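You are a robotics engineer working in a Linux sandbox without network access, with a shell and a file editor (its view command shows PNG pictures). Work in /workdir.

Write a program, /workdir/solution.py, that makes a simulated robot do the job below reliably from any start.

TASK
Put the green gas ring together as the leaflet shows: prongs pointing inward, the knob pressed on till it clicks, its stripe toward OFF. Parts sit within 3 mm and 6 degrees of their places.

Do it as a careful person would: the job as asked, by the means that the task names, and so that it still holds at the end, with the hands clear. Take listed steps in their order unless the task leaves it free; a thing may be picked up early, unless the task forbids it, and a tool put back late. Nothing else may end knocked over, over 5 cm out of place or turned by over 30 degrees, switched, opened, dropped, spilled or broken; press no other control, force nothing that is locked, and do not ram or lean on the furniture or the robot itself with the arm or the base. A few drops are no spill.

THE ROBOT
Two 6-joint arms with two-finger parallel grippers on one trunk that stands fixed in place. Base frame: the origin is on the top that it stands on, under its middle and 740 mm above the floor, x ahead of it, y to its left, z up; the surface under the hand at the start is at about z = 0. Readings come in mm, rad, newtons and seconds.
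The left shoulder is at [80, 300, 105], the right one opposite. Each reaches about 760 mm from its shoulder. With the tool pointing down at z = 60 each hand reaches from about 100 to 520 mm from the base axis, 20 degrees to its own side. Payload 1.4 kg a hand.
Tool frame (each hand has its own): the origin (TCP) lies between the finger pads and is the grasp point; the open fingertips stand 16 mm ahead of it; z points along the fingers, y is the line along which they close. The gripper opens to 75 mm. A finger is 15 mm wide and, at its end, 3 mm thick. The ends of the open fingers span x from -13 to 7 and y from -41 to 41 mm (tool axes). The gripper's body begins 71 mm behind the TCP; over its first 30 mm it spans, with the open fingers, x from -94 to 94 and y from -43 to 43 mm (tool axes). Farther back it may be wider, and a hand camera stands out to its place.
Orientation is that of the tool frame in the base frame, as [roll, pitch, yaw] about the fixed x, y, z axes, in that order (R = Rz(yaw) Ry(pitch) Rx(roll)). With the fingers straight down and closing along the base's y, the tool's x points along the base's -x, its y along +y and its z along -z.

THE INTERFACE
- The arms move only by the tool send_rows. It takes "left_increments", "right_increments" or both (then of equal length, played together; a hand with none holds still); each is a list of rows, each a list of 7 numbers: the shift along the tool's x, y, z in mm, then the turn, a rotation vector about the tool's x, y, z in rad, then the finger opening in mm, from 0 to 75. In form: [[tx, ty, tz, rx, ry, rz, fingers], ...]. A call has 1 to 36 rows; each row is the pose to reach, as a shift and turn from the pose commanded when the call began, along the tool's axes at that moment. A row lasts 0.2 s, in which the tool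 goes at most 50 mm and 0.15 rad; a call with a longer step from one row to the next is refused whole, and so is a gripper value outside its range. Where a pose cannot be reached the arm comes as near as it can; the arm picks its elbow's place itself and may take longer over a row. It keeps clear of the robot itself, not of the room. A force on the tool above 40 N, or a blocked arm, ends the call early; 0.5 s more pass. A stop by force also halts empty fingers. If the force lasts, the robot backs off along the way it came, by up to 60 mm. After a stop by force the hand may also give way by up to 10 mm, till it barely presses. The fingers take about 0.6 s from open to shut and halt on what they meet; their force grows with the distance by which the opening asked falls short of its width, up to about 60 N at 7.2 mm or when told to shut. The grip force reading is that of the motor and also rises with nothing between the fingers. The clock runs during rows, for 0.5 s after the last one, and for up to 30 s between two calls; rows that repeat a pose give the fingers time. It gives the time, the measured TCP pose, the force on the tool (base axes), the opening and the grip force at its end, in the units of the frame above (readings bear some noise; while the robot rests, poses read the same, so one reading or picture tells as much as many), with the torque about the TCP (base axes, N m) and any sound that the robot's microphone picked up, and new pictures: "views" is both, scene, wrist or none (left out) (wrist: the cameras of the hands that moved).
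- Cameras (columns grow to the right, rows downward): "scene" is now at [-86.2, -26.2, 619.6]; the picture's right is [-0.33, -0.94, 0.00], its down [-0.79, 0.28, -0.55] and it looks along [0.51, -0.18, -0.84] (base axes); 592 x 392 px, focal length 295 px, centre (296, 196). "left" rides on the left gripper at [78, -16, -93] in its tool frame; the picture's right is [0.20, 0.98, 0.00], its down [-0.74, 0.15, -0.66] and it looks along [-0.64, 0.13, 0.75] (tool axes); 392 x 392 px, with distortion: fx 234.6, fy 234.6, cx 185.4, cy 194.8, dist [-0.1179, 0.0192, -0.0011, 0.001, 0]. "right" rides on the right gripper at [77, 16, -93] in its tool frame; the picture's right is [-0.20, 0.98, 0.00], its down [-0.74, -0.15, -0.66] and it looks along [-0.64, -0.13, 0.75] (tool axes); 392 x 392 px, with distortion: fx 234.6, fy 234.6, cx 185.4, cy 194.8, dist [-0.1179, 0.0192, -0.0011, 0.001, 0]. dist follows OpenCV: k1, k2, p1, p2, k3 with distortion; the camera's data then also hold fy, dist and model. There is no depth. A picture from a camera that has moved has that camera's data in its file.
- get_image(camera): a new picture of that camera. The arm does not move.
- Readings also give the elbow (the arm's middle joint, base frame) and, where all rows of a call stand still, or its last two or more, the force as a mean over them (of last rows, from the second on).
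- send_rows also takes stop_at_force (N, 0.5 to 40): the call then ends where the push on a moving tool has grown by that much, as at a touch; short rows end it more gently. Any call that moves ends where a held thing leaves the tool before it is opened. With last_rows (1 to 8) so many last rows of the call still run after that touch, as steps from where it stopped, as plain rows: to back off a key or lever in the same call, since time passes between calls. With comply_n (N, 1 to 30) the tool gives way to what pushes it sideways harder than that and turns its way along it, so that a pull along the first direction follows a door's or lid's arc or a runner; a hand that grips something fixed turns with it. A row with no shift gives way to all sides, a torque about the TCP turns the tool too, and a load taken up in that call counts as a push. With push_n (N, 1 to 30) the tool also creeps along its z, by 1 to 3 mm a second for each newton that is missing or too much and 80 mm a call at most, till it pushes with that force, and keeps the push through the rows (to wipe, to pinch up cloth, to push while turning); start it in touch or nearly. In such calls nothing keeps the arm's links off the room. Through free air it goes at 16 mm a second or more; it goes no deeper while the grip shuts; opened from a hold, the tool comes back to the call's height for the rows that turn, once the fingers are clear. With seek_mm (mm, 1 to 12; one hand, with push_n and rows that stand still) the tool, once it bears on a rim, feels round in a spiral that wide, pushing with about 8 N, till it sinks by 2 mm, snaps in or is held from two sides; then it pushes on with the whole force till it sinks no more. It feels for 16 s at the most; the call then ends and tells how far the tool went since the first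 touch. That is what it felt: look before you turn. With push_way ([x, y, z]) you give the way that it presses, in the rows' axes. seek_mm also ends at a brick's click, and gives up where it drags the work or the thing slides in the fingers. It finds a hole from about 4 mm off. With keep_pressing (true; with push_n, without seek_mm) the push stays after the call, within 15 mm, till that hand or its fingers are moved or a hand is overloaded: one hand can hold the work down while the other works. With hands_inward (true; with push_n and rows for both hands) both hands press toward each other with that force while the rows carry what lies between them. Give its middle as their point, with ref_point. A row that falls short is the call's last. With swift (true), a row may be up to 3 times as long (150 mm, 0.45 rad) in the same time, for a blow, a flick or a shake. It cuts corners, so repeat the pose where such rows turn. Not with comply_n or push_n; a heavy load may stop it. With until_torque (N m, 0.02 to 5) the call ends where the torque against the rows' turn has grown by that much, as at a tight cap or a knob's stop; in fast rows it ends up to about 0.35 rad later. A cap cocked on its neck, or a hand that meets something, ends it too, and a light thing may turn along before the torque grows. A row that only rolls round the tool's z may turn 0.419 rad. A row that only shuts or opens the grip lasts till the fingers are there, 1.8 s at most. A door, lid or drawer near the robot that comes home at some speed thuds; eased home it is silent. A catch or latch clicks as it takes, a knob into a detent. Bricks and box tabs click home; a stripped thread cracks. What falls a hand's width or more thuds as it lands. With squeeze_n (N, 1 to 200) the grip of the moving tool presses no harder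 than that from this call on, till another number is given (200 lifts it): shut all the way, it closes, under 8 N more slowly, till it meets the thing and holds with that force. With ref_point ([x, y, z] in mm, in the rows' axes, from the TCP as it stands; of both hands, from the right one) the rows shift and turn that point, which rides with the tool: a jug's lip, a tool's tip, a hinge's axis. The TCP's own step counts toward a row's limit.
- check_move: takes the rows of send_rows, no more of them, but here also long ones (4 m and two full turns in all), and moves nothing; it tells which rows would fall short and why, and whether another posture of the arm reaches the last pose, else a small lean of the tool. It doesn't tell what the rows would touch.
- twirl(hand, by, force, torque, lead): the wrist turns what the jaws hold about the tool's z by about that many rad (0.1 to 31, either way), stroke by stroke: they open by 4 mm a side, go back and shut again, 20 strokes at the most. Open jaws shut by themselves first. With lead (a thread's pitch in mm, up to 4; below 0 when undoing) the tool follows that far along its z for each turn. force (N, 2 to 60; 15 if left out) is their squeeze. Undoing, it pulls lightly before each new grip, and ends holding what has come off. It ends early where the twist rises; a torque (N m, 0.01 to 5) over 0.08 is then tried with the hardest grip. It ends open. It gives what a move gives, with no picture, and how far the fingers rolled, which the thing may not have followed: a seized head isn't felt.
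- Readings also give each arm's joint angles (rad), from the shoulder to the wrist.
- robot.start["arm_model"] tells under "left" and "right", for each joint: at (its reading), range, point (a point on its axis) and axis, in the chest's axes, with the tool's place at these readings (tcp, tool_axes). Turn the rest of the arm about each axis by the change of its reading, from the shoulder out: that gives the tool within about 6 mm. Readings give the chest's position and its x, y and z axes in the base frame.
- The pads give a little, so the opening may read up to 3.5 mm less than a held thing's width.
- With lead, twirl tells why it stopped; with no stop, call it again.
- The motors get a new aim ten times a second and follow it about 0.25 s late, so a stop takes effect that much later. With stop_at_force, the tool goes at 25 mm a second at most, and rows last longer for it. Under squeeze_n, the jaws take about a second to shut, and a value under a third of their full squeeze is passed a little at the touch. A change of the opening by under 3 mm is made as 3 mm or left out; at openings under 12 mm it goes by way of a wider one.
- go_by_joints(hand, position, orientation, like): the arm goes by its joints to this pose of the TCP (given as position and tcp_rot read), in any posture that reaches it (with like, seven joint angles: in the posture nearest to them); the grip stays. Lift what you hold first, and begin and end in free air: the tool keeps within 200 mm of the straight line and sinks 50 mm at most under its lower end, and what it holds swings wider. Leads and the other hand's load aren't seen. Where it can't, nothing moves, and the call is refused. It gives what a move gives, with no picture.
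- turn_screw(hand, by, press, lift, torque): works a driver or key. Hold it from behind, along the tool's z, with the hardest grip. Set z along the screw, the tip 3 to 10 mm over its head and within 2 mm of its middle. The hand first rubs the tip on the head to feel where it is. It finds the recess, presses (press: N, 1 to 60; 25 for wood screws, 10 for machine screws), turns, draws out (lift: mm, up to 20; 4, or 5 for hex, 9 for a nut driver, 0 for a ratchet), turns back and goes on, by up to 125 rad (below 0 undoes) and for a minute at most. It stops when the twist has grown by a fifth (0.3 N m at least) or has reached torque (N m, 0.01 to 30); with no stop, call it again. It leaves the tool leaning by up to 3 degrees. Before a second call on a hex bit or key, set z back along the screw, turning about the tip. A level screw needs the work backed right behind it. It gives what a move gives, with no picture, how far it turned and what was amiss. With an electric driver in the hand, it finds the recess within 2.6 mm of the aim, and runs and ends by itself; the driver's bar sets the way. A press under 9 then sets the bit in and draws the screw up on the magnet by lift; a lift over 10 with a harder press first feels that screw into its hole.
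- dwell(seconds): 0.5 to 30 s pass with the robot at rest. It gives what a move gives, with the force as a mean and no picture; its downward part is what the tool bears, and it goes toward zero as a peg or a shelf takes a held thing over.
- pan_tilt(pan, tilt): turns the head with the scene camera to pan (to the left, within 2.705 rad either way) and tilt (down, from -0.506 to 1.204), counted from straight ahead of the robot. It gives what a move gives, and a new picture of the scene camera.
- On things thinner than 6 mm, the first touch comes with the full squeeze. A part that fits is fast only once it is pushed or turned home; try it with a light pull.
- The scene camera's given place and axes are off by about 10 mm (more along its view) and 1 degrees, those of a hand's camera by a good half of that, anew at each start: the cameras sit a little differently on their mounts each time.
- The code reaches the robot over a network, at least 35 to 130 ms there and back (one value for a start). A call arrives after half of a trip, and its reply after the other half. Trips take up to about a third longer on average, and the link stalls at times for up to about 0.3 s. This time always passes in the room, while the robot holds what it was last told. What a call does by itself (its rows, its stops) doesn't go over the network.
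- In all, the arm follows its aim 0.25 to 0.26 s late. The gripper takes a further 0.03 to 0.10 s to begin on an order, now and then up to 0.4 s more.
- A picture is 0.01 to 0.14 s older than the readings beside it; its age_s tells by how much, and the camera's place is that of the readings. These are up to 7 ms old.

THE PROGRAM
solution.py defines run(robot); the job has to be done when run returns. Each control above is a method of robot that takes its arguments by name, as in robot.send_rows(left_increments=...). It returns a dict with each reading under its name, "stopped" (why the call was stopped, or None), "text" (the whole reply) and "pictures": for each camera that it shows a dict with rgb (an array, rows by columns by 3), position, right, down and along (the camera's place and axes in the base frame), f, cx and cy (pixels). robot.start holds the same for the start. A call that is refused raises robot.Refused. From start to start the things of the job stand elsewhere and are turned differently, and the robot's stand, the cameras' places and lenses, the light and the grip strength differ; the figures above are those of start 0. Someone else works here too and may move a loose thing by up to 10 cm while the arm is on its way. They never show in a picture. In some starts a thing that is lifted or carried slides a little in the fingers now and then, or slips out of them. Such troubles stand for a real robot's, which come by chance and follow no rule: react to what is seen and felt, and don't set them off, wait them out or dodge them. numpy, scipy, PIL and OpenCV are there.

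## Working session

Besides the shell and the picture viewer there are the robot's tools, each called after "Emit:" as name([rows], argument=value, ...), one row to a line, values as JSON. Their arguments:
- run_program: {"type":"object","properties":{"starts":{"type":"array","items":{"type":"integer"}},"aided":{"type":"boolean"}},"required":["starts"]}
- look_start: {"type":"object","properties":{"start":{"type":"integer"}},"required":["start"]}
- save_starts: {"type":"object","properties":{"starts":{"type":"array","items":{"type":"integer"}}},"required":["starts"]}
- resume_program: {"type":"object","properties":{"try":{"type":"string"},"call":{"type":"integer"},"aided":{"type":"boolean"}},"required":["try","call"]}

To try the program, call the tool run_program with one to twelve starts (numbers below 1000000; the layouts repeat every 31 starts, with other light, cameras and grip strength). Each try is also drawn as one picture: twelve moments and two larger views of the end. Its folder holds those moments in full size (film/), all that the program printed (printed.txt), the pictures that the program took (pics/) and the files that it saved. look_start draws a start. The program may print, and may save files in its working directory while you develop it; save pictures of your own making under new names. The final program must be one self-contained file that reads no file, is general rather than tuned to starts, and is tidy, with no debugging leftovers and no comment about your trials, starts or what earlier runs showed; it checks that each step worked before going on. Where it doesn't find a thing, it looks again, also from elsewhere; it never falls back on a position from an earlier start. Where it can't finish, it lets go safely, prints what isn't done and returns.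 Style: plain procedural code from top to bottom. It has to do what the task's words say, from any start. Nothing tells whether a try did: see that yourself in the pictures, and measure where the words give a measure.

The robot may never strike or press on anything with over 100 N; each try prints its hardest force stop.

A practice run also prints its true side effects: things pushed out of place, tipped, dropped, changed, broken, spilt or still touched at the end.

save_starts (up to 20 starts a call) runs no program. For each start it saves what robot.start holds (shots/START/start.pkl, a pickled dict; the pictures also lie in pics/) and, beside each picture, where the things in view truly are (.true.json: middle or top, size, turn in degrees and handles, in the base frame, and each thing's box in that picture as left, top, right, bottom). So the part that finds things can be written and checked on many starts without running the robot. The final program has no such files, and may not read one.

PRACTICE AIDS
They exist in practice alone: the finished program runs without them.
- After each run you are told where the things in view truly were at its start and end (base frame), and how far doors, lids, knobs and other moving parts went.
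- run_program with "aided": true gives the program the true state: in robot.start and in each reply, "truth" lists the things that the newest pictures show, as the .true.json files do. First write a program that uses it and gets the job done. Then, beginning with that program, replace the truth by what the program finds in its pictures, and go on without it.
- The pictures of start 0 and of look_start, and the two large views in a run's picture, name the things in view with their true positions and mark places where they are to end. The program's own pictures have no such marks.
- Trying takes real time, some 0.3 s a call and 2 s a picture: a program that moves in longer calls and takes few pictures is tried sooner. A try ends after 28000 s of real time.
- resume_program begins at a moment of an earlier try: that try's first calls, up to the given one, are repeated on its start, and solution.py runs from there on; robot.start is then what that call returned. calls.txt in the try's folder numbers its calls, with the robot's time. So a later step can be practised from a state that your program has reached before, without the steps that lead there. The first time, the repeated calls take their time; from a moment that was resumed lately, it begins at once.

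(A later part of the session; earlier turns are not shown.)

```bash
cd /workdir/dev; cat hook.py t5.py t8.py t9.py t10.py; cat build.py lint.py
```

```text
import pickle,time,copy
np.set_printoptions(precision=2, suppress=True, linewidth=200)
SHAPES={};LOG=[];SHOTS=[];TXT=open('trace.txt','w')
def trace(*a):
    def f(x):
        if isinstance(x,np.ndarray) and x.shape==(6,):return str(x/[1,1,1,DEG,DEG,DEG])
        if isinstance(x,list) and x and isinstance(x[0],str):return ' | '.join(l for l in x if not l.startswith(('left_','right_','chest','head pan','time_s','truth')) and 'picture' not in l)[:400]
        if isinstance(x,(float,np.floating)):return '%.2f'%x
        return str(x)
    if a[0]=='SETBACK':LOG.append(copy.deepcopy(dict(why=str(a[1]),things=things,obstacles=obstacles,belief=belief,room=room,now={k:v for k,v in now.items() if k!='robot'})))
    print('%.0f #%d'%(now['reading']['time_s'],len(SHOTS)-1),*map(f,a),file=TXT,flush=True)
_snap=snap
def snap(hand):
    s=_snap(hand);s['n']=len(SHOTS);h=now['held'].get(hand)
    SHOTS.append(dict(shot={k:v for k,v in s.items()},fits=[],truth=TRUTH[0],tool=tool(hand),held=h and dict(name=h['name'],pose=h['pose']),t=now['reading']['time_s']))
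    if h and TRUTH[0]:
        c=apply(tool(hand)@h['pose'],sum(bounds(h['shape']))/2)
        ts=[t for t in TRUTH[0] if h['name'].split()[0] in t['name'].replace('gas ring','')]
        if ts:
            t=min(ts,key=lambda t:norm(c-t['centre']));trace('   true',apply(inv(tool(hand)),t['centre']).round(1),(t['centre']-c).round(1),t.get('tilt'),t.get('yaw'),reading(hand,'gripper_width'))
    return s
TRUTH=[None];T0=time.time();CAP=2300;MAXSET=7
class Abort(Exception):pass
class Spy:
    def __init__(s,r):s.r=r;s.Refused=r.Refused;s.start=r.start;TRUTH[0]=r.start.get('truth')
    def __getattr__(s,k):
        def f(**kw):
            if time.time()-T0>CAP or now.get('setbacks',0)>=MAXSET:raise Abort()
            x=getattr(s.r,k)(**kw)
            if x.get('truth'):TRUTH[0]=x['truth']
            if 'reading' in now and any(w in x['text'] for w in ('sound','heard','click','thud')):trace('SOUND',k,x['text'].split('\n'),[q for q in x if not q.startswith(('left','right'))])
            return x
        return f
_locate=locate
def locate(shot,shape,guess,cov,blockers=(),*a,**k):
    if a:k["tries"]=a[0]
    f=_locate(shot,shape,guess,cov,blockers,**k)
    if 'camera' in shot and 'tries' in k:return f
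    if 'n' in shot:SHOTS[shot['n']]['fits'].append(dict(shape=SHAPES.setdefault((len(shape['edges']),float(shape['edges'][:,:3].sum())),shape),free=np.packbits(shot['free']),guess=guess,cov=cov,blockers=[b.astype(np.float32) for b in blockers],fit=f,C=camera_of(shot) if 'hand' in shot else None))
    trace('   fit',len(shape['edges']),*(('None',) if f is None else (f['share'],f['merit'],int(f['amount']),twist_to(guess,f['pose']))))
    return f
def dump(): pickle.dump(dict(log=LOG,shots=SHOTS),open('log.pkl','wb'))
_take_aim=take_aim
def take_aim(hand):
    r=now['reading']
    if r.get('stopped') or 'out of reach' in r['text']:trace('STOP',r.get('stopped'),r['text'].split('\n'))
    _take_aim(hand)
_in_reach=in_reach
def in_reach(hand,aims):
    ok=_in_reach(hand,aims)
    if not ok:trace('  no reach',hand,inverse(hand,aims[-1]).round(2).tolist(),len(aims),now['why'][:200])
    return ok
_run=run
_survey=survey
def survey():
    S=_survey()
    for s in S[:6]:s['n']=len(SHOTS);SHOTS.append(dict(shot=dict(s),fits=[],t=now['reading']['time_s']))
    return S
_find=find
def find(name):
    trace('FIND',name);_find(name);trace('FOUND',name,where(name)[:2,3].round(),round(yaw_of(where(name))/DEG))
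_find_stove=find_stove
def find_stove():
    trace('FIND stove');_find_stove();trace('FOUND stove',' '.join('%s %.0f,%.0f'%(n[:2],*where(n)[:2,3]) for n in things if not things[n]['on']))
def run(robot):
    global T0
    T0=time.time()
    try:_run(Spy(robot))
    except Abort:print('aborted',round(time.time()-T0))
    finally:
        trace('real',round(time.time()-T0),'cpu',round(time.process_time()))
        LOG.append(copy.deepcopy(dict(why='end',things=things,obstacles=obstacles,belief=belief,room=room,now={k:v for k,v in now.items() if k!='robot'})));dump()
CAP=3000;MAXSET=10
DROP=dict(rng=None,on=False,plan=None,count={})
def plan_drops(rng):return {'prong':[int(rng.integers(0,5))],'knob':[0]}
_carry=carry
def carry(hand,site):
    if DROP['rng'] is None:
        DROP['rng']=np.random.default_rng(int(abs(sum(now['robot'].start['left_position'])*10+now['robot'].start['pictures']['scene']['position'][0]*100)));DROP['plan']=plan_drops(DROP['rng'])
    k=now['held'][hand]['name'].split()[0];c=DROP['count'].get(k,0);DROP['count'][k]=c+1
    DROP['on']=c in DROP['plan'].get(k,())
    try:return _carry(hand,site)
    finally:DROP['on']=False
_move=move
def move(hand,aims):
    if DROP['on'] and hand in now['held']:
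        DROP['on']=False;f=DROP['rng'].uniform(0,1)**1.3;name=now['held'][hand]['name']
        _move(hand,aims[:max(1,int(f*len(aims)))])
        set_fingers(hand,min(75,reading(hand,'gripper_width')+8));set_fingers(hand,0)
        trace('INJECT',name,f,tool(hand)[:3,3].round())
        raise Setback('injected drop')
    _move(hand,aims)
_note_prong=note_prong
def note_prong(name,T):
    c=apply(T,sum(bounds(shape_of(name)))/2)
    ts=[t for t in TRUTH[0] or [] if 'prong' in t['name']]
    trace('PRONG at',c.round(1),round(np.arccos(T[2,2])/DEG),T[2,:3],*[(t['centre'],t.get('tilt')) for t in sorted(ts,key=lambda t:norm(c-t['centre']))[:1]])
    _note_prong(name,T)
INJ={}
def inj():
    if not INJ:
        rng=np.random.default_rng(int(abs(sum(now['robot'].start['left_position'])*10+now['robot'].start['pictures']['scene']['position'][0]*100)))
        INJ.update(wall=rng.random()<.15,leg=int(rng.integers(0,4)),n=0,pitch=rng.choice([8,12,16,-8]))
        if INJ['wall']:
            for g in KINDS['ring']['grips']:
                if g['width']<10:g['cost']-=10
    return INJ
_step=step
def step():
    inj();return _step()
_take=take
def take(name,leg,site):
    _take(name,leg,site);held=now['held'][leg['hand']]
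    if edge_on(held):
        if INJ['n']==INJ['leg']:
            pad=apply(inv(held['gripped']),10*UP);trace('INJECT pitch',INJ['pitch'])
            held['pose']=held['gripped']@pose(pad,ry(-INJ['pitch']*DEG))@pose(-pad);begin_prong(held)
        INJ['n']+=1
CAP=2400;MAXSET=8
def plan_drops(rng):
    r=rng.random()
    if r<.33:
        inj()['leg']=99;return {'prong':[int(rng.integers(0,4))]}
    return {}
import sys,glob
s=''.join(open(f).read() for f in sorted(glob.glob('/workdir/src/*.py')))
for f in sys.argv[1:]: s+='\n\n'+open('/workdir/dev/'+f).read()
s=s.rstrip('\n')+'\n'
compile(s,'solution.py','exec');open('/workdir/solution.py','w').write(s);print(len(s.splitlines()),'lines')
import ast,builtins,sys,symtable
src=open('/workdir/solution.py').read();t=symtable.symtable(src,'s','exec');G={s.get_name() for s in t.get_symbols() if s.is_assigned() or s.is_imported() or s.is_namespace()}|set(dir(builtins));used=set()
def walk(t,top):
    for s in t.get_symbols():
        if s.is_referenced() and (s.is_global() or top):
            used.add(s.get_name())
            if s.get_name() not in G:print('undefined',s.get_name(),'in',t.get_name())
    for c in t.get_children():walk(c,False)
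walk(t,True);print('unused',sorted(G-set(dir(builtins))-used))
```

```bash
cd /workdir/dev; python3 build.py hook.py t5.py t8.py t9.py t10.py; python3 lint.py; cp -r ../src src_bak12
```

```text
2528 lines
unused []
```

Emit:
run_program(starts=[217,218,240,246,247,248,249,250,251,252,253,254], aided=true)

```text
start 217: the program ran to its end; ended at 1065 s after 503 calls; force stops 0; side effects: none; picture: runs/034_start217/film.png
truly, at the start (base frame, mm): gas ring body middle [309.0, -187.0, 37.0], turned -96.0 degrees; enamel drip dish middle [394.0, 136.0, 10.0], turned -27.0 degrees; burner head middle [80.0, -64.0, 16.0], turned 1.0 degrees; brass flame ring middle [250.0, 65.0, 7.0], turned -77.0 degrees; burner cap middle [49.0, -499.0, 8.0], turned -176.0 degrees; iron pot prong middle [347.0, -394.0, 44.0], turned 154.0 degrees; iron pot prong middle [329.0, -430.0, 44.0], turned 154.0 degrees; iron pot prong middle [312.0, -466.0, 44.0], turned 154.0 degrees; iron pot prong middle [294.0, -502.0, 44.0], turned 154.0 degrees; gas ring knob middle [428.0, -455.0, 14.0], turned -112.0 degrees; rubber buffer middle [197.0, -655.0, 8.0], turned 90.0 degrees; rubber buffer middle [197.0, -720.0, 8.0], turned 90.0 degrees; drain plate middle [275.0, -685.0, 6.0], turned -90.0 degrees; wooden plunger middle [370.0, -685.0, 29.0], turned -90.0 degrees; support rack middle [303.0, -439.0, 12.0], turned -116.0 degrees; tofu press base middle [255.0, -885.0, 67.0], turned -90.0 degrees
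truly, at the end (base frame, mm): gas ring body middle [309.0, -187.0, 37.0], turned -96.0 degrees; enamel drip dish middle [317.0, -188.0, 66.0], turned -33.0 degrees; burner head middle [318.0, -187.0, 77.0], turned -124.0 degrees; brass flame ring middle [318.0, -187.0, 93.0], turned -167.0 degrees; burner cap middle [318.0, -187.0, 102.0], turned -73.0 degrees; iron pot prong middle [370.0, -145.0, 90.0], turned 39.0 degrees; iron pot prong middle [360.0, -241.0, 90.0], turned -51.0 degrees; iron pot prong middle [275.0, -135.0, 90.0], turned 129.0 degrees; iron pot prong middle [264.0, -230.0, 90.0], turned -141.0 degrees; gas ring knob middle [206.0, -175.0, 73.0], turned -95.0 degrees; bean cup middle [170.0, 560.0, 21.0], turned -84.0 degrees; omelette cup middle [175.0, 655.0, 21.0], turned -99.0 degrees; rubber buffer middle [197.0, -655.0, 8.0], turned 90.0 degrees; rubber buffer middle [197.0, -720.0, 8.0], turned 90.0 degrees; drain plate middle [275.0, -685.0, 6.0], turned -90.0 degrees; support rack middle [301.0, -438.0, 12.0], turned -117.0 degrees
The gas ring is put together.

start 218: the program ran to its end; ended at 1822 s after 804 calls; force stops 0; side effects: none; picture: runs/034_start218/film.png
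truly, at the start (base frame, mm): gas ring body middle [327.0, 528.0, 37.0], turned -89.0 degrees; enamel drip dish middle [315.0, 819.0, 10.0], turned -108.0 degrees; burner head middle [77.0, 610.0, 16.0], turned 156.0 degrees; brass flame ring middle [101.0, 763.0, 7.0], turned -13.0 degrees; burner cap middle [241.0, 231.0, 8.0], turned -26.0 degrees; iron pot prong middle [379.0, 329.0, 44.0], turned -166.0 degrees; iron pot prong middle [388.0, 290.0, 44.0], turned -166.0 degrees; iron pot prong middle [398.0, 251.0, 44.0], turned -166.0 degrees; iron pot prong middle [407.0, 212.0, 44.0], turned -166.0 degrees; gas ring knob middle [231.0, 343.0, 14.0], turned -137.0 degrees; support rack middle [373.0, 265.0, 12.0], turned -76.0 degrees; long side board middle [335.0, -352.0, 40.0], turned -180.0 degrees; long side board middle [335.0, -394.0, 40.0], turned -180.0 degrees; long board rack middle [335.0, -373.0, 10.0], turned -90.0 degrees; press bar middle [380.0, -185.0, 7.0], turned -90.0 degrees; leaflet middle [569.0, -185.0, 133.0], turned -90.0 degrees
truly, at the end (base frame, mm): gas ring body middle [327.0, 528.0, 37.0], turned -89.0 degrees; enamel drip dish middle [336.0, 529.0, 66.0], turned -177.0 degrees; burner head middle [335.0, 528.0, 77.0], turned 107.0 degrees; brass flame ring middle [335.0, 529.0, 93.0], turned -59.0 degrees; burner cap middle [335.0, 529.0, 102.0], turned 0.0 degrees; iron pot prong middle [288.0, 480.0, 90.0], turned -134.0 degrees; iron pot prong middle [287.0, 576.0, 90.0], turned 136.0 degrees; iron pot prong middle [383.0, 577.0, 90.0], turned 46.0 degrees; iron pot prong middle [384.0, 481.0, 90.0], turned -44.0 degrees; gas ring knob middle [223.0, 527.0, 73.0], turned -89.0 degrees
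The gas ring is put together.

start 240: the program ran to its end; ended at 1201 s after 570 calls; force stops 0; side effects: none; picture: runs/034_start240/film.png
truly, at the start (base frame, mm): gas ring body middle [338.0, 107.0, 37.0], turned -84.0 degrees; enamel drip dish middle [352.0, 353.0, 10.0], turned 148.0 degrees; burner head middle [143.0, 129.0, 16.0], turned -105.0 degrees; brass flame ring middle [111.0, 437.0, 7.0], turned -47.0 degrees; burner cap middle [185.0, -91.0, 8.0], turned -87.0 degrees; iron pot prong middle [343.0, -56.0, 44.0], turned -164.0 degrees; iron pot prong middle [354.0, -95.0, 44.0], turned -164.0 degrees; iron pot prong middle [365.0, -133.0, 44.0], turned -164.0 degrees; iron pot prong middle [376.0, -172.0, 44.0], turned -164.0 degrees; gas ring knob middle [206.0, -168.0, 14.0], turned 40.0 degrees; wooden plunger middle [370.0, -385.0, 29.0], turned -90.0 degrees; drain plate middle [275.0, -385.0, 6.0], turned -90.0 degrees; support rack middle [340.0, -119.0, 12.0], turned -74.0 degrees; rubber buffer middle [197.0, -355.0, 8.0], turned 90.0 degrees; leaflet middle [612.0, 103.0, 133.0], turned -92.0 degrees; press bar middle [380.0, -585.0, 7.0], turned -90.0 degrees
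truly, at the end (base frame, mm): gas ring body middle [338.0, 107.0, 37.0], turned -84.0 degrees; enamel drip dish middle [346.0, 107.0, 66.0], turned 132.0 degrees; burner head middle [346.0, 108.0, 77.0], turned 93.0 degrees; brass flame ring middle [346.0, 107.0, 93.0], turned -65.0 degrees; burner cap middle [346.0, 107.0, 102.0], turned -33.0 degrees; iron pot prong middle [294.0, 151.0, 90.0], turned 141.0 degrees; iron pot prong middle [399.0, 65.0, 90.0], turned -39.0 degrees; iron pot prong middle [389.0, 160.0, 90.0], turned 51.0 degrees; iron pot prong middle [303.0, 56.0, 90.0], turned -129.0 degrees; gas ring knob middle [235.0, 97.0, 73.0], turned -84.0 degrees; tofu press base middle [255.0, -585.0, 67.0], turned -90.0 degrees; tomato cup middle [175.0, 765.0, 21.0], turned -76.0 degrees; rubber buffer middle [197.0, -420.0, 8.0], turned 90.0 degrees; long side board middle [335.0, -752.0, 40.0], turned -180.0 degrees; press bar middle [380.0, -585.0, 7.0], turned -90.0 degrees; drain plate middle [275.0, -385.0, 6.0], turned -90.0 degrees
The gas ring is put together.

start 246: the program ran to its end; ended at 1302 s after 706 calls; force stops 0; side effects: none; picture: runs/034_start246/film.png
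truly, at the start (base frame, mm): gas ring body middle [290.0, -189.0, 37.0], turned -77.0 degrees; enamel drip dish middle [330.0, 84.0, 10.0], turned 17.0 degrees; burner head middle [140.0, 22.0, 16.0], turned 61.0 degrees; brass flame ring middle [137.0, 137.0, 7.0], turned 56.0 degrees; burner cap middle [67.0, -490.0, 8.0], turned -76.0 degrees; iron pot prong middle [339.0, -354.0, 44.0], turned 178.0 degrees; iron pot prong middle [338.0, -394.0, 44.0], turned 178.0 degrees; iron pot prong middle [337.0, -434.0, 44.0], turned 178.0 degrees; iron pot prong middle [336.0, -474.0, 44.0], turned 178.0 degrees; gas ring knob middle [438.0, -503.0, 14.0], turned 55.0 degrees; rubber buffer middle [197.0, -655.0, 8.0], turned 90.0 degrees; rubber buffer middle [197.0, -720.0, 8.0], turned 90.0 degrees; drain plate middle [275.0, -685.0, 6.0], turned -90.0 degrees; wooden plunger middle [370.0, -685.0, 29.0], turned -90.0 degrees; support rack middle [318.0, -413.0, 12.0], turned -92.0 degrees; tofu press base middle [255.0, -885.0, 67.0], turned -90.0 degrees
truly, at the end (base frame, mm): gas ring body middle [290.0, -189.0, 37.0], turned -77.0 degrees; enamel drip dish middle [298.0, -187.0, 66.0], turned -66.0 degrees; burner head middle [298.0, -187.0, 77.0], turned -24.0 degrees; brass flame ring middle [298.0, -186.0, 93.0], turned 36.0 degrees; burner cap middle [298.0, -186.0, 102.0], turned 33.0 degrees; iron pot prong middle [262.0, -244.0, 90.0], turned -122.0 degrees; iron pot prong middle [241.0, -151.0, 90.0], turned 148.0 degrees; iron pot prong middle [356.0, -224.0, 90.0], turned -33.0 degrees; iron pot prong middle [335.0, -130.0, 90.0], turned 58.0 degrees; gas ring knob middle [189.0, -212.0, 73.0], turned -80.0 degrees; bean cup middle [170.0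, 560.0, 21.0], turned -84.0 degrees; omelette cup middle [175.0, 655.0, 21.0], turned -99.0 degrees; rubber buffer middle [197.0, -655.0, 8.0], turned 90.0 degrees; drain plate middle [275.0, -685.0, 6.0], turned -90.0 degrees; rubber buffer middle [197.0, -720.0, 8.0], turned 90.0 degrees; wooden plunger middle [370.0, -685.0, 29.0], turned -90.0 degrees
The gas ring is put together.

start 247: the program ran to its end; ended at 1161 s after 541 calls; force stops 0; side effects: none; picture: runs/034_start247/film.png
truly, at the start (base frame, mm): gas ring body middle [262.0, 55.0, 37.0], turned -90.0 degrees; enamel drip dish middle [268.0, 273.0, 10.0], turned 166.0 degrees; burner head middle [158.0, 455.0, 16.0], turned -28.0 degrees; brass flame ring middle [-2.0, 134.0, 7.0], turned 157.0 degrees; burner cap middle [297.0, -336.0, 8.0], turned 83.0 degrees; iron pot prong middle [391.0, -121.0, 44.0], turned 159.0 degrees; iron pot prong middle [377.0, -159.0, 44.0], turned 159.0 degrees; iron pot prong middle [363.0, -196.0, 44.0], turned 159.0 degrees; iron pot prong middle [348.0, -234.0, 44.0], turned 159.0 degrees; gas ring knob middle [233.0, -140.0, 14.0], turned 29.0 degrees; support rack middle [351.0, -170.0, 12.0], turned -111.0 degrees; wooden plunger middle [320.0, -435.0, 29.0], turned -90.0 degrees; leaflet middle [544.0, 138.0, 133.0], turned -96.0 degrees; drain plate middle [225.0, -435.0, 6.0], turned -90.0 degrees; rubber buffer middle [147.0, -470.0, 8.0], turned 90.0 degrees; leaflet middle [519.0, -635.0, 133.0], turned -90.0 degrees
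truly, at the end (base frame, mm): gas ring body middle [207.0, 76.0, 37.0], turned -91.0 degrees; enamel drip dish middle [215.0, 76.0, 66.0], turned 167.0 degrees; burner head middle [215.0, 76.0, 77.0], turned -141.0 degrees; brass flame ring middle [216.0, 75.0, 93.0], turned -12.0 degrees; burner cap middle [216.0, 76.0, 102.0], turned -170.0 degrees; iron pot prong middle [264.0, 123.0, 90.0], turned 45.0 degrees; iron pot prong middle [168.0, 124.0, 90.0], turned 134.0 degrees; iron pot prong middle [263.0, 27.0, 90.0], turned -46.0 degrees; iron pot prong middle [167.0, 29.0, 90.0], turned -136.0 degrees; gas ring knob middle [103.0, 77.0, 73.0], turned -90.0 degrees; tofu press base middle [205.0, -635.0, 67.0], turned -90.0 degrees; rubber buffer middle [147.0, -470.0, 8.0], turned 90.0 degrees; tomato cup middle [125.0, 715.0, 21.0], turned -76.0 degrees; press bar middle [330.0, -635.0, 7.0], turned -90.0 degrees; drain plate middle [225.0, -435.0, 6.0], turned -90.0 degrees; rubber buffer middle [147.0, -405.0, 8.0], turned 90.0 degrees
The gas ring is put together.

start 248: the program ran to its end; ended at 856 s after 427 calls; force stops 0; side effects: none; picture: runs/034_start248/film.png
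truly, at the start (base frame, mm): gas ring body middle [309.0, -187.0, 37.0], turned -96.0 degrees; enamel drip dish middle [394.0, 136.0, 10.0], turned -27.0 degrees; burner head middle [80.0, -64.0, 16.0], turned 1.0 degrees; brass flame ring middle [250.0, 65.0, 7.0], turned -77.0 degrees; burner cap middle [49.0, -499.0, 8.0], turned -176.0 degrees; iron pot prong middle [347.0, -394.0, 44.0], turned 154.0 degrees; iron pot prong middle [329.0, -430.0, 44.0], turned 154.0 degrees; iron pot prong middle [312.0, -466.0, 44.0], turned 154.0 degrees; iron pot prong middle [294.0, -502.0, 44.0], turned 154.0 degrees; gas ring knob middle [428.0, -455.0, 14.0], turned -112.0 degrees; rubber buffer middle [197.0, -655.0, 8.0], turned 90.0 degrees; rubber buffer middle [197.0, -720.0, 8.0], turned 90.0 degrees; drain plate middle [275.0, -685.0, 6.0], turned -90.0 degrees; wooden plunger middle [370.0, -685.0, 29.0], turned -90.0 degrees; support rack middle [303.0, -439.0, 12.0], turned -116.0 degrees; tofu press base middle [255.0, -885.0, 67.0], turned -90.0 degrees
truly, at the end (base frame, mm): gas ring body middle [309.0, -187.0, 37.0], turned -96.0 degrees; enamel drip dish middle [317.0, -188.0, 66.0], turned -35.0 degrees; burner head middle [317.0, -187.0, 77.0], turned -125.0 degrees; brass flame ring middle [317.0, -187.0, 93.0], turned -167.0 degrees; burner cap middle [318.0, -187.0, 102.0], turned -75.0 degrees; iron pot prong middle [370.0, -145.0, 90.0], turned 38.0 degrees; iron pot prong middle [360.0, -240.0, 90.0], turned -52.0 degrees; iron pot prong middle [275.0, -134.0, 90.0], turned 129.0 degrees; iron pot prong middle [265.0, -230.0, 90.0], turned -141.0 degrees; gas ring knob middle [206.0, -175.0, 73.0], turned -95.0 degrees; bean cup middle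 [170.0, 560.0, 21.0], turned -84.0 degrees; omelette cup middle [175.0, 655.0, 21.0], turned -99.0 degrees; rubber buffer middle [197.0, -720.0, 8.0], turned 90.0 degrees; drain plate middle [275.0, -685.0, 6.0], turned -90.0 degrees; support rack middle [302.0, -439.0, 12.0], turned -117.0 degrees; wooden plunger middle [370.0, -685.0, 29.0], turned -90.0 degrees
The gas ring is put together.

start 249: the program ran to its end; ended at 1016 s after 508 calls; force stops 0; side effects: none; picture: runs/034_start249/film.png
truly, at the start (base frame, mm): gas ring body middle [327.0, 528.0, 37.0], turned -89.0 degrees; enamel drip dish middle [315.0, 819.0, 10.0], turned -108.0 degrees; burner head middle [77.0, 610.0, 16.0], turned 156.0 degrees; brass flame ring middle [101.0, 763.0, 7.0], turned -13.0 degrees; burner cap middle [241.0, 231.0, 8.0], turned -26.0 degrees; iron pot prong middle [379.0, 329.0, 44.0], turned -166.0 degrees; iron pot prong middle [388.0, 290.0, 44.0], turned -166.0 degrees; iron pot prong middle [398.0, 251.0, 44.0], turned -166.0 degrees; iron pot prong middle [407.0, 212.0, 44.0], turned -166.0 degrees; gas ring knob middle [231.0, 343.0, 14.0], turned -137.0 degrees; support rack middle [373.0, 265.0, 12.0], turned -76.0 degrees; long side board middle [335.0, -352.0, 40.0], turned -180.0 degrees; long side board middle [335.0, -394.0, 40.0], turned -180.0 degrees; long board rack middle [335.0, -373.0, 10.0], turned -90.0 degrees; press bar middle [380.0, -185.0, 7.0], turned -90.0 degrees; leaflet middle [569.0, -185.0, 133.0], turned -90.0 degrees
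truly, at the end (base frame, mm): gas ring body middle [327.0, 528.0, 37.0], turned -89.0 degrees; enamel drip dish middle [336.0, 529.0, 66.0], turned -178.0 degrees; burner head middle [335.0, 529.0, 77.0], turned 120.0 degrees; brass flame ring middle [336.0, 529.0, 93.0], turned -60.0 degrees; burner cap middle [336.0, 529.0, 102.0], turned -1.0 degrees; iron pot prong middle [383.0, 577.0, 90.0], turned 46.0 degrees; iron pot prong middle [287.0, 576.0, 90.0], turned 136.0 degrees; iron pot prong middle [384.0, 481.0, 90.0], turned -44.0 degrees; iron pot prong middle [288.0, 480.0, 90.0], turned -134.0 degrees; gas ring knob middle [223.0, 527.0, 73.0], turned -89.0 degrees
The gas ring is put together.

start 250: the program ran to its end; ended at 1253 s after 581 calls; force stops 0; side effects: none; picture: runs/034_start250/film.png
truly, at the start (base frame, mm): gas ring body middle [337.0, 104.0, 37.0], turned -97.0 degrees; enamel drip dish middle [379.0, 408.0, 10.0], turned -159.0 degrees; burner head middle [207.0, 345.0, 16.0], turned -36.0 degrees; burner cap middle [247.0, -141.0, 8.0], turned -156.0 degrees; iron pot prong middle [371.0, -85.0, 44.0], turned -180.0 degrees; iron pot prong middle [371.0, -125.0, 44.0], turned -180.0 degrees; iron pot prong middle [371.0, -165.0, 44.0], turned -180.0 degrees; iron pot prong middle [371.0, -205.0, 44.0], turned -180.0 degrees; gas ring knob middle [163.0, -192.0, 14.0], turned -152.0 degrees; wooden plunger middle [370.0, -385.0, 29.0], turned -90.0 degrees; drain plate middle [275.0, -385.0, 6.0], turned -90.0 degrees; support rack middle [351.0, -145.0, 12.0], turned -90.0 degrees; rubber buffer middle [197.0, -355.0, 8.0], turned 90.0 degrees; press bar middle [380.0, -585.0, 7.0], turned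 -90.0 degrees; leaflet middle [622.0, 67.0, 133.0], turned -90.0 degrees; leaflet middle [569.0, -585.0, 133.0], turned -90.0 degrees
truly, at the end (base frame, mm): gas ring body middle [337.0, 104.0, 37.0], turned -97.0 degrees; enamel drip dish middle [344.0, 103.0, 66.0], turned 122.0 degrees; burner head middle [345.0, 103.0, 77.0], turned -90.0 degrees; brass flame ring middle [346.0, 103.0, 93.0], turned 46.0 degrees; burner cap middle [346.0, 103.0, 102.0], turned 106.0 degrees; iron pot prong middle [303.0, 156.0, 90.0], turned 128.0 degrees; iron pot prong middle [291.0, 61.0, 90.0], turned -141.0 degrees; iron pot prong middle [387.0, 50.0, 90.0], turned -52.0 degrees; iron pot prong middle [399.0, 145.0, 90.0], turned 38.0 degrees; gas ring knob middle [234.0, 116.0, 73.0], turned -96.0 degrees; tofu press base middle [255.0, -585.0, 67.0], turned -90.0 degrees; tomato cup middle [175.0, 765.0, 21.0], turned -76.0 degrees; long side board middle [335.0, -752.0, 40.0], turned -180.0 degrees; press bar middle [380.0, -585.0, 7.0], turned -90.0 degrees; long side board middle [335.0, -794.0, 40.0], turned -180.0 degrees; long board rack middle [335.0, -773.0, 10.0], turned -90.0 degrees
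The gas ring is put together.

start 251: the program ran to its end; ended at 1347 s after 612 calls; force stops 0; side effects: none; picture: runs/034_start251/film.png
truly, at the start (base frame, mm): gas ring body middle [331.0, 110.0, 37.0], turned -96.0 degrees; enamel drip dish middle [413.0, 429.0, 10.0], turned -134.0 degrees; burner head middle [243.0, 321.0, 16.0], turned 0.0 degrees; brass flame ring middle [160.0, 298.0, 7.0], turned -14.0 degrees; burner cap middle [163.0, -98.0, 8.0], turned -157.0 degrees; iron pot prong middle [309.0, -92.0, 44.0], turned -155.0 degrees; iron pot prong middle [325.0, -128.0, 44.0], turned -155.0 degrees; iron pot prong middle [342.0, -165.0, 44.0], turned -155.0 degrees; iron pot prong middle [359.0, -201.0, 44.0], turned -155.0 degrees; gas ring knob middle [450.0, -138.0, 14.0], turned -106.0 degrees; wooden plunger middle [370.0, -385.0, 29.0], turned -90.0 degrees; drain plate middle [275.0, -385.0, 6.0], turned -90.0 degrees; support rack middle [316.0, -155.0, 12.0], turned -65.0 degrees; rubber buffer middle [197.0, -355.0, 8.0], turned 90.0 degrees; leaflet middle [605.0, 75.0, 133.0], turned -90.0 degrees; press bar middle [380.0, -585.0, 7.0], turned -90.0 degrees
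truly, at the end (base frame, mm): gas ring body middle [331.0, 110.0, 37.0], turned -96.0 degrees; enamel drip dish middle [338.0, 110.0, 66.0], turned 149.0 degrees; burner head middle [339.0, 109.0, 77.0], turned -30.0 degrees; brass flame ring middle [339.0, 109.0, 93.0], turned 148.0 degrees; burner cap middle [340.0, 109.0, 102.0], turned -90.0 degrees; iron pot prong middle [382.0, 57.0, 90.0], turned -51.0 degrees; iron pot prong middle [391.0, 153.0, 90.0], turned 39.0 degrees; iron pot prong middle [296.0, 162.0, 90.0], turned 129.0 degrees; iron pot prong middle [286.0, 66.0, 90.0], turned -141.0 degrees; gas ring knob middle [227.0, 121.0, 73.0], turned -93.0 degrees; tofu press base middle [255.0, -585.0, 67.0], turned -90.0 degrees; tomato cup middle [175.0, 765.0, 21.0], turned -76.0 degrees; long side board middle [335.0, -752.0, 40.0], turned -180.0 degrees; press bar middle [380.0, -585.0, 7.0], turned -90.0 degrees; drain plate middle [275.0, -385.0, 6.0], turned -90.0 degrees; long side board middle [335.0, -794.0, 40.0], turned -180.0 degrees
The gas ring is put together.

start 252: the program ran to its end; ended at 1192 s after 553 calls; force stops 0; side effects: none; picture: runs/034_start252/film.png
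truly, at the start (base frame, mm): gas ring body middle [344.0, 19.0, 37.0], turned -90.0 degrees; enamel drip dish middle [380.0, 218.0, 10.0], turned 89.0 degrees; burner head middle [144.0, 201.0, 16.0], turned -132.0 degrees; brass flame ring middle [387.0, 352.0, 7.0], turned 82.0 degrees; burner cap middle [3.0, -123.0, 8.0], turned 2.0 degrees; iron pot prong middle [284.0, -159.0, 44.0], turned -171.0 degrees; iron pot prong middle [291.0, -198.0, 44.0], turned -171.0 degrees; iron pot prong middle [297.0, -238.0, 44.0], turned -171.0 degrees; iron pot prong middle [304.0, -277.0, 44.0], turned -171.0 degrees; gas ring knob middle [115.0, -121.0, 14.0], turned 29.0 degrees; support rack middle [274.0, -221.0, 12.0], turned -81.0 degrees; wooden plunger middle [370.0, -485.0, 29.0], turned -90.0 degrees; drain plate middle [275.0, -485.0, 6.0], turned -90.0 degrees; rubber buffer middle [197.0, -520.0, 8.0], turned 90.0 degrees; leaflet middle [606.0, -30.0, 133.0], turned -90.0 degrees; press bar middle [380.0, -685.0, 7.0], turned -90.0 degrees
truly, at the end (base frame, mm): gas ring body middle [344.0, 19.0, 37.0], turned -90.0 degrees; enamel drip dish middle [352.0, 19.0, 66.0], turned 67.0 degrees; burner head middle [352.0, 20.0, 77.0], turned -71.0 degrees; brass flame ring middle [352.0, 20.0, 93.0], turned -15.0 degrees; burner cap middle [352.0, 21.0, 102.0], turned 73.0 degrees; iron pot prong middle [304.0, 68.0, 90.0], turned 135.0 degrees; iron pot prong middle [400.0, -28.0, 90.0], turned -45.0 degrees; iron pot prong middle [400.0, 68.0, 90.0], turned 45.0 degrees; iron pot prong middle [304.0, -29.0, 90.0], turned -135.0 degrees; gas ring knob middle [240.0, 19.0, 73.0], turned -88.0 degrees; tomato cup middle [175.0, 665.0, 21.0], turned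 -76.0 degrees; tofu press base middle [255.0, -685.0, 67.0], turned -90.0 degrees; bean cup middle [170.0, 760.0, 21.0], turned -84.0 degrees; press bar middle [380.0, -685.0, 7.0], turned -90.0 degrees; omelette cup middle [175.0, 855.0, 21.0], turned -99.0 degrees; long side board middle [335.0, -852.0, 40.0], turned -180.0 degrees
The gas ring is put together.

start 253: the program ran to its end; ended at 913 s after 432 calls; force stops 0; side effects: none; picture: runs/034_start253/film.png
truly, at the start (base frame, mm): gas ring body middle [274.0, 442.0, 37.0], turned -93.0 degrees; enamel drip dish middle [427.0, 685.0, 10.0], turned -173.0 degrees; burner head middle [113.0, 646.0, 16.0], turned 26.0 degrees; brass flame ring middle [222.0, 712.0, 7.0], turned 52.0 degrees; burner cap middle [123.0, 169.0, 8.0], turned -111.0 degrees; iron pot prong middle [362.0, 236.0, 44.0], turned 171.0 degrees; iron pot prong middle [356.0, 197.0, 44.0], turned 171.0 degrees; iron pot prong middle [350.0, 157.0, 44.0], turned 171.0 degrees; iron pot prong middle [344.0, 117.0, 44.0], turned 171.0 degrees; gas ring knob middle [210.0, 210.0, 14.0], turned 116.0 degrees; press bar middle [380.0, -285.0, 7.0], turned -90.0 degrees; leaflet middle [569.0, -285.0, 133.0], turned -90.0 degrees; support rack middle [334.0, 180.0, 12.0], turned -99.0 degrees; tofu press base middle [255.0, -285.0, 67.0], turned -90.0 degrees; long side board middle [335.0, -452.0, 40.0], turned -180.0 degrees; leaflet middle [607.0, 368.0, 133.0], turned -93.0 degrees
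truly, at the end (base frame, mm): gas ring body middle [274.0, 442.0, 37.0], turned -93.0 degrees; enamel drip dish middle [282.0, 441.0, 66.0], turned 160.0 degrees; burner head middle [282.0, 441.0, 77.0], turned -39.0 degrees; brass flame ring middle [282.0, 440.0, 93.0], turned 47.0 degrees; burner cap middle [282.0, 440.0, 102.0], turned 2.0 degrees; iron pot prong middle [236.0, 492.0, 90.0], turned 132.0 degrees; iron pot prong middle [328.0, 391.0, 90.0], turned -48.0 degrees; iron pot prong middle [231.0, 396.0, 90.0], turned -138.0 degrees; iron pot prong middle [333.0, 487.0, 90.0], turned 42.0 degrees; gas ring knob middle [170.0, 447.0, 73.0], turned -93.0 degrees; long board rack middle [335.0, -473.0, 10.0], turned -90.0 degrees; tofu press base middle [255.0, -285.0, 67.0], turned -90.0 degrees
The gas ring is put together.

start 254: the program ran to its end; ended at 1034 s after 510 calls; force stops 0; side effects: none; picture: runs/034_start254/film.png
truly, at the start (base frame, mm): gas ring body middle [312.0, -95.0, 37.0], turned -90.0 degrees; enamel drip dish middle [326.0, 110.0, 10.0], turned -96.0 degrees; burner head middle [98.0, 19.0, 16.0], turned 57.0 degrees; brass flame ring middle [201.0, 199.0, 7.0], turned -5.0 degrees; burner cap middle [343.0, -326.0, 8.0], turned 168.0 degrees; iron pot prong middle [255.0, -270.0, 44.0], turned 176.0 degrees; iron pot prong middle [252.0, -310.0, 44.0], turned 176.0 degrees; iron pot prong middle [250.0, -349.0, 44.0], turned 176.0 degrees; gas ring knob middle [318.0, -453.0, 14.0], turned 84.0 degrees; support rack middle [231.0, -328.0, 12.0], turned -94.0 degrees; wooden plunger middle [370.0, -585.0, 29.0], turned -90.0 degrees; leaflet middle [613.0, -56.0, 133.0], turned -92.0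 degrees; drain plate middle [275.0, -585.0, 6.0], turned -90.0 degrees; rubber buffer middle [197.0, -555.0, 8.0], turned 90.0 degrees; rubber buffer middle [197.0, -620.0, 8.0], turned 90.0 degrees
truly, at the end (base frame, mm): gas ring body middle [312.0, -95.0, 37.0], turned -90.0 degrees; enamel drip dish middle [321.0, -96.0, 66.0], turned -95.0 degrees; burner head middle [320.0, -95.0, 77.0], turned 168.0 degrees; brass flame ring middle [321.0, -95.0, 93.0], turned -70.0 degrees; burner cap middle [321.0, -95.0, 102.0], turned 158.0 degrees; iron pot prong middle [272.0, -47.0, 90.0], turned 135.0 degrees; iron pot prong middle [368.0, -143.0, 90.0], turned -45.0 degrees; iron pot prong middle [272.0, -143.0, 90.0], turned -135.0 degrees; iron pot prong middle [369.0, -47.0, 90.0], turned 45.0 degrees; gas ring knob middle [208.0, -95.0, 73.0], turned -89.0 degrees; tomato cup middle [175.0, 565.0, 21.0], turned -76.0 degrees; bean cup middle [170.0, 660.0, 21.0], turned -84.0 degrees; rubber buffer middle [197.0, -555.0, 8.0], turned 90.0 degrees; rubber buffer middle [197.0, -620.0, 8.0], turned 90.0 degrees; omelette cup middle [175.0, 755.0, 21.0], turned -99.0 degrees; tofu press base middle [255.0, -785.0, 67.0], turned -90.0 degrees
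The gas ring is put together.
```

```bash
cd /workdir; python3 dev/sum.py 034; grep -h "DRAG\|INJECT\|SETBACK\|real" runs/034_start*/trace.txt | cut -c1-170 | head -90
```

```text
034_start217 1065s  |diR8 2 |heR29 1 |riR8 1 |caR8 -1 |prR0d INJ12 felt#86(0/15) sw#87(12) 0 |prR16d 2 |prR0d -0 |prR0d felt#111(26/21) 0 |prR8d felt#120(8/9) 0 |knR8 snap#131 0
034_start218 1822s  |diL8 2 |heL8 2 |riL16 3 |caL8 -0 |prL0d INJ2 <#81 injected drop> <#85 lost sight of the prong 2>** |prL90~t |prL60 S#115(5mm,6d) 15#119 15#122 14#125 15#128 12#131 15#134 <#134 the prong 2 does not go into its place> |prL60 S#144(4mm,5d) 15#148 15#151 15#154 15#157 14#160 15#163* |prL53 13#179 0 |prL23d 2 |prL0d 1 |prL0d 2 |prL8d 1 |knL8 snap#224 0
034_start240 1201s  |diL8 3 |heL0 0 |riL8 2 |caL16 2 |prR16d 1 |prL16d 0 |prR16d INJ12 <#86 no way to carry the prong 0> felt#87(0/8) sw#88(12) 0 |prR29d 0 |prL0d 2 |prR16d felt#114(-0/19) 1 |prL-10d 0 |prR16d 1 |knR16 snap#142 0
034_start246 1302s  |diR8 2 |heR0 2 |riR0 1 |caR8 1 |prR8d 2 |prR8d -1 |prR8d felt#87(4/10) 1 |prR8d INJ2 <#95 injected drop> |prR-53~t |prR-10d 0 |prR8d 0 |prR8d 2 |prR8d 1 |knR8e snap#157 0
034_start247 1161s  <#19 lost sight of the stove> |diL8 1 |heL0 <#50 stopped in row 10 (left hand): the held thing left the tool; the comma> <#50 the left arm was stopped: stopped in row 10 (left hand): the held thin> Fhe#50 |heL0 2 |riL0 0 |caR16 0 Fra#79 |prL23d felt#86(4/18) 1 |prR29d INJ-8 15#99 felt#99(-0/-3) 14#103 felt#103(-0/-2) 15#106 7#108 |prL34d 1 |prR16d 4#128 |knR8 snap#136 0
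034_start248 856s  |diR8 2 |heR29 1 |riR8 1 |caR8 0 |prR0d 1 |prR16d 1 |prR0d 0 |prR0d INJ16 felt#94(1/8) sw#95(16) 1 |prR8d 1 |knR8 snap#113 0
034_start249 1016s  |diL0 4#32 |heL8 -0 |riL15 1 |caL8 -1 |prL0d INJ2 <#69 injected drop> |prL0d 2 |prL23d 14#95 felt#95(-1/-0) 14#98 felt#98(0/1) 3 |prL0d 0 |prL0d 2 |prL8d 1 |knL8 snap#134 0
034_start250 1253s  |diL8 2 |heL8 1 |riL8 1 |caL16 <#60 stopped in row 8 (left hand): the held thing left the tool; the comman> <#60 the left arm was stopped: stopped in row 8 (left hand): the held thing> Fca#60 |caL-10 -1 |prR16d INJ-8 felt#79(7/17) 12#82 felt#82(-0/-0) 11#86 felt#86(1/0) sw#87(-7) 16#88 2 |prL16d -1 |prR16d 1 |prL8d -0 |prL29d felt#124(9/8) 1 |prR16d 2 |knR-10 snap#143 0
034_start251 1347s  |diL8 2 |heL0 2 |riL-27 1 |caL16 1 |prR16d 0 |prL16d INJ-8 <#74 no way to carry the prong 0> felt#76(35/14) sw#77(-15) sw#78(8) 2 |prL23d 0 |prR16d <#94 stopped in row 14 (right hand): the held thing left the tool; the comm> <#94 the right arm was stopped: stopped in row 14 (right hand): the held th> |prR60 0#104 |prL8d 2 |prR16d 1 |prL8d 0 |prR16d 0 |knR23 snap#150 0
034_start252 1192s  |diL8 3 |heL0 0 |riL16 2 |caR-10 -2 |prR16d INJ12 felt#71(1/7) sw#72(12) -0 |prL0d 1 |prR8d 0 |prL23d 12#101 felt#101(-2/0) -1 |prR8d 1 |prL-19d 0 |prR8d 1 |knR16 snap#136 0
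034_start253 913s  |diL8 3 |heL8 0 |riL16 1 |caL0 -1 |prL0d felt#66(3/5) 1 |prL8d INJ12 felt#76(-1/13) sw#77(8) -0#79 |prL8d 2 |prL0d 1 |prL0d 2 |knL0 snap#112 0
034_start254 1034s  |diL8 3 |heL29 0 <#45 lost sight of the ring> Fri#45 |riR23 2 |caR0 1 |prR-10d 0 |prR23d INJ12 felt#83(4/13) 10#85 felt#85(-1/1) sw#86(16) 1 |prR-10d 0 |prR0d 1 |prR-10d 1 <#116 lost sight of the knob> Fkn#116 |knR-10 snap#125 0
660 #85 INJECT pitch 12
1065 #133 real 1476 cpu 194
586 #81 INJECT prong 2 0.55 [391. 361. 191.]
586 #81 SETBACK injected drop
638 #85 DRAG prong 2 left [403.26 413.    22.  ] [ 0.  0. -1.] [-125.57  -33.65    0.  ]
651 #85 SETBACK lost sight of the prong 2
715 #89 DRAG prong 2 left [287.02 400.81  22.  ] [ 0.  0. -1.] [-40.   0.   0.]
723 #89 SETBACK lost sight of the prong 2
802 #96 DRAG prong 2 left [317.75 380.17  22.  ] [ 0.  0. -1.] [ -65.   -112.58    0.  ]
814 #96 SETBACK lost sight of the prong 2
1091 #134 SETBACK the prong 2 does not go into its place
1302 #163 SETBACK the prong 2 does not go into its place
1822 #226 real 2300 cpu 406
666 #86 INJECT pitch 12
666 #86 SETBACK no way to carry the prong 0
1201 #144 real 1558 cpu 140
669 #95 INJECT prong 2 0.48 [ 256. -199.  200.]
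669 #95 SETBACK injected drop
1302 #159 real 1763 cpu 253
128 #19 SETBACK lost sight of the stove
352 #50 SETBACK the left arm was stopped: stopped in row 10 (left hand): the held thing left the tool; the commanded pose is now the measured one
727 #95 INJECT pitch -8
1161 #138 real 1556 cpu 158
667 #93 INJECT pitch 16
856 #115 real 1227 cpu 130
508 #69 INJECT prong 2 0.04 [371. 247. 106.]
508 #69 SETBACK injected drop
1016 #136 real 1385 cpu 163
434 #60 SETBACK the left arm was stopped: stopped in row 8 (left hand): the held thing left the tool; the commanded pose is now the measured one
582 #76 INJECT pitch -8
1253 #145 real 1693 cpu 149
562 #74 INJECT pitch -8
562 #74 SETBACK no way to carry the prong 0
768 #94 SETBACK the right arm was stopped: stopped in row 14 (right hand): the held thing left the tool; the commanded pose is now the measured one
1347 #152 real 1725 cpu 155
538 #70 INJECT pitch 12
1192 #138 real 1516 cpu 137
611 #75 INJECT pitch 12
913 #114 real 1281 cpu 135
380 #45 SETBACK lost sight of the ring
651 #81 INJECT pitch 12
940 #116 SETBACK lost sight of the knob
1034 #127 real 1396 cpu 150
```

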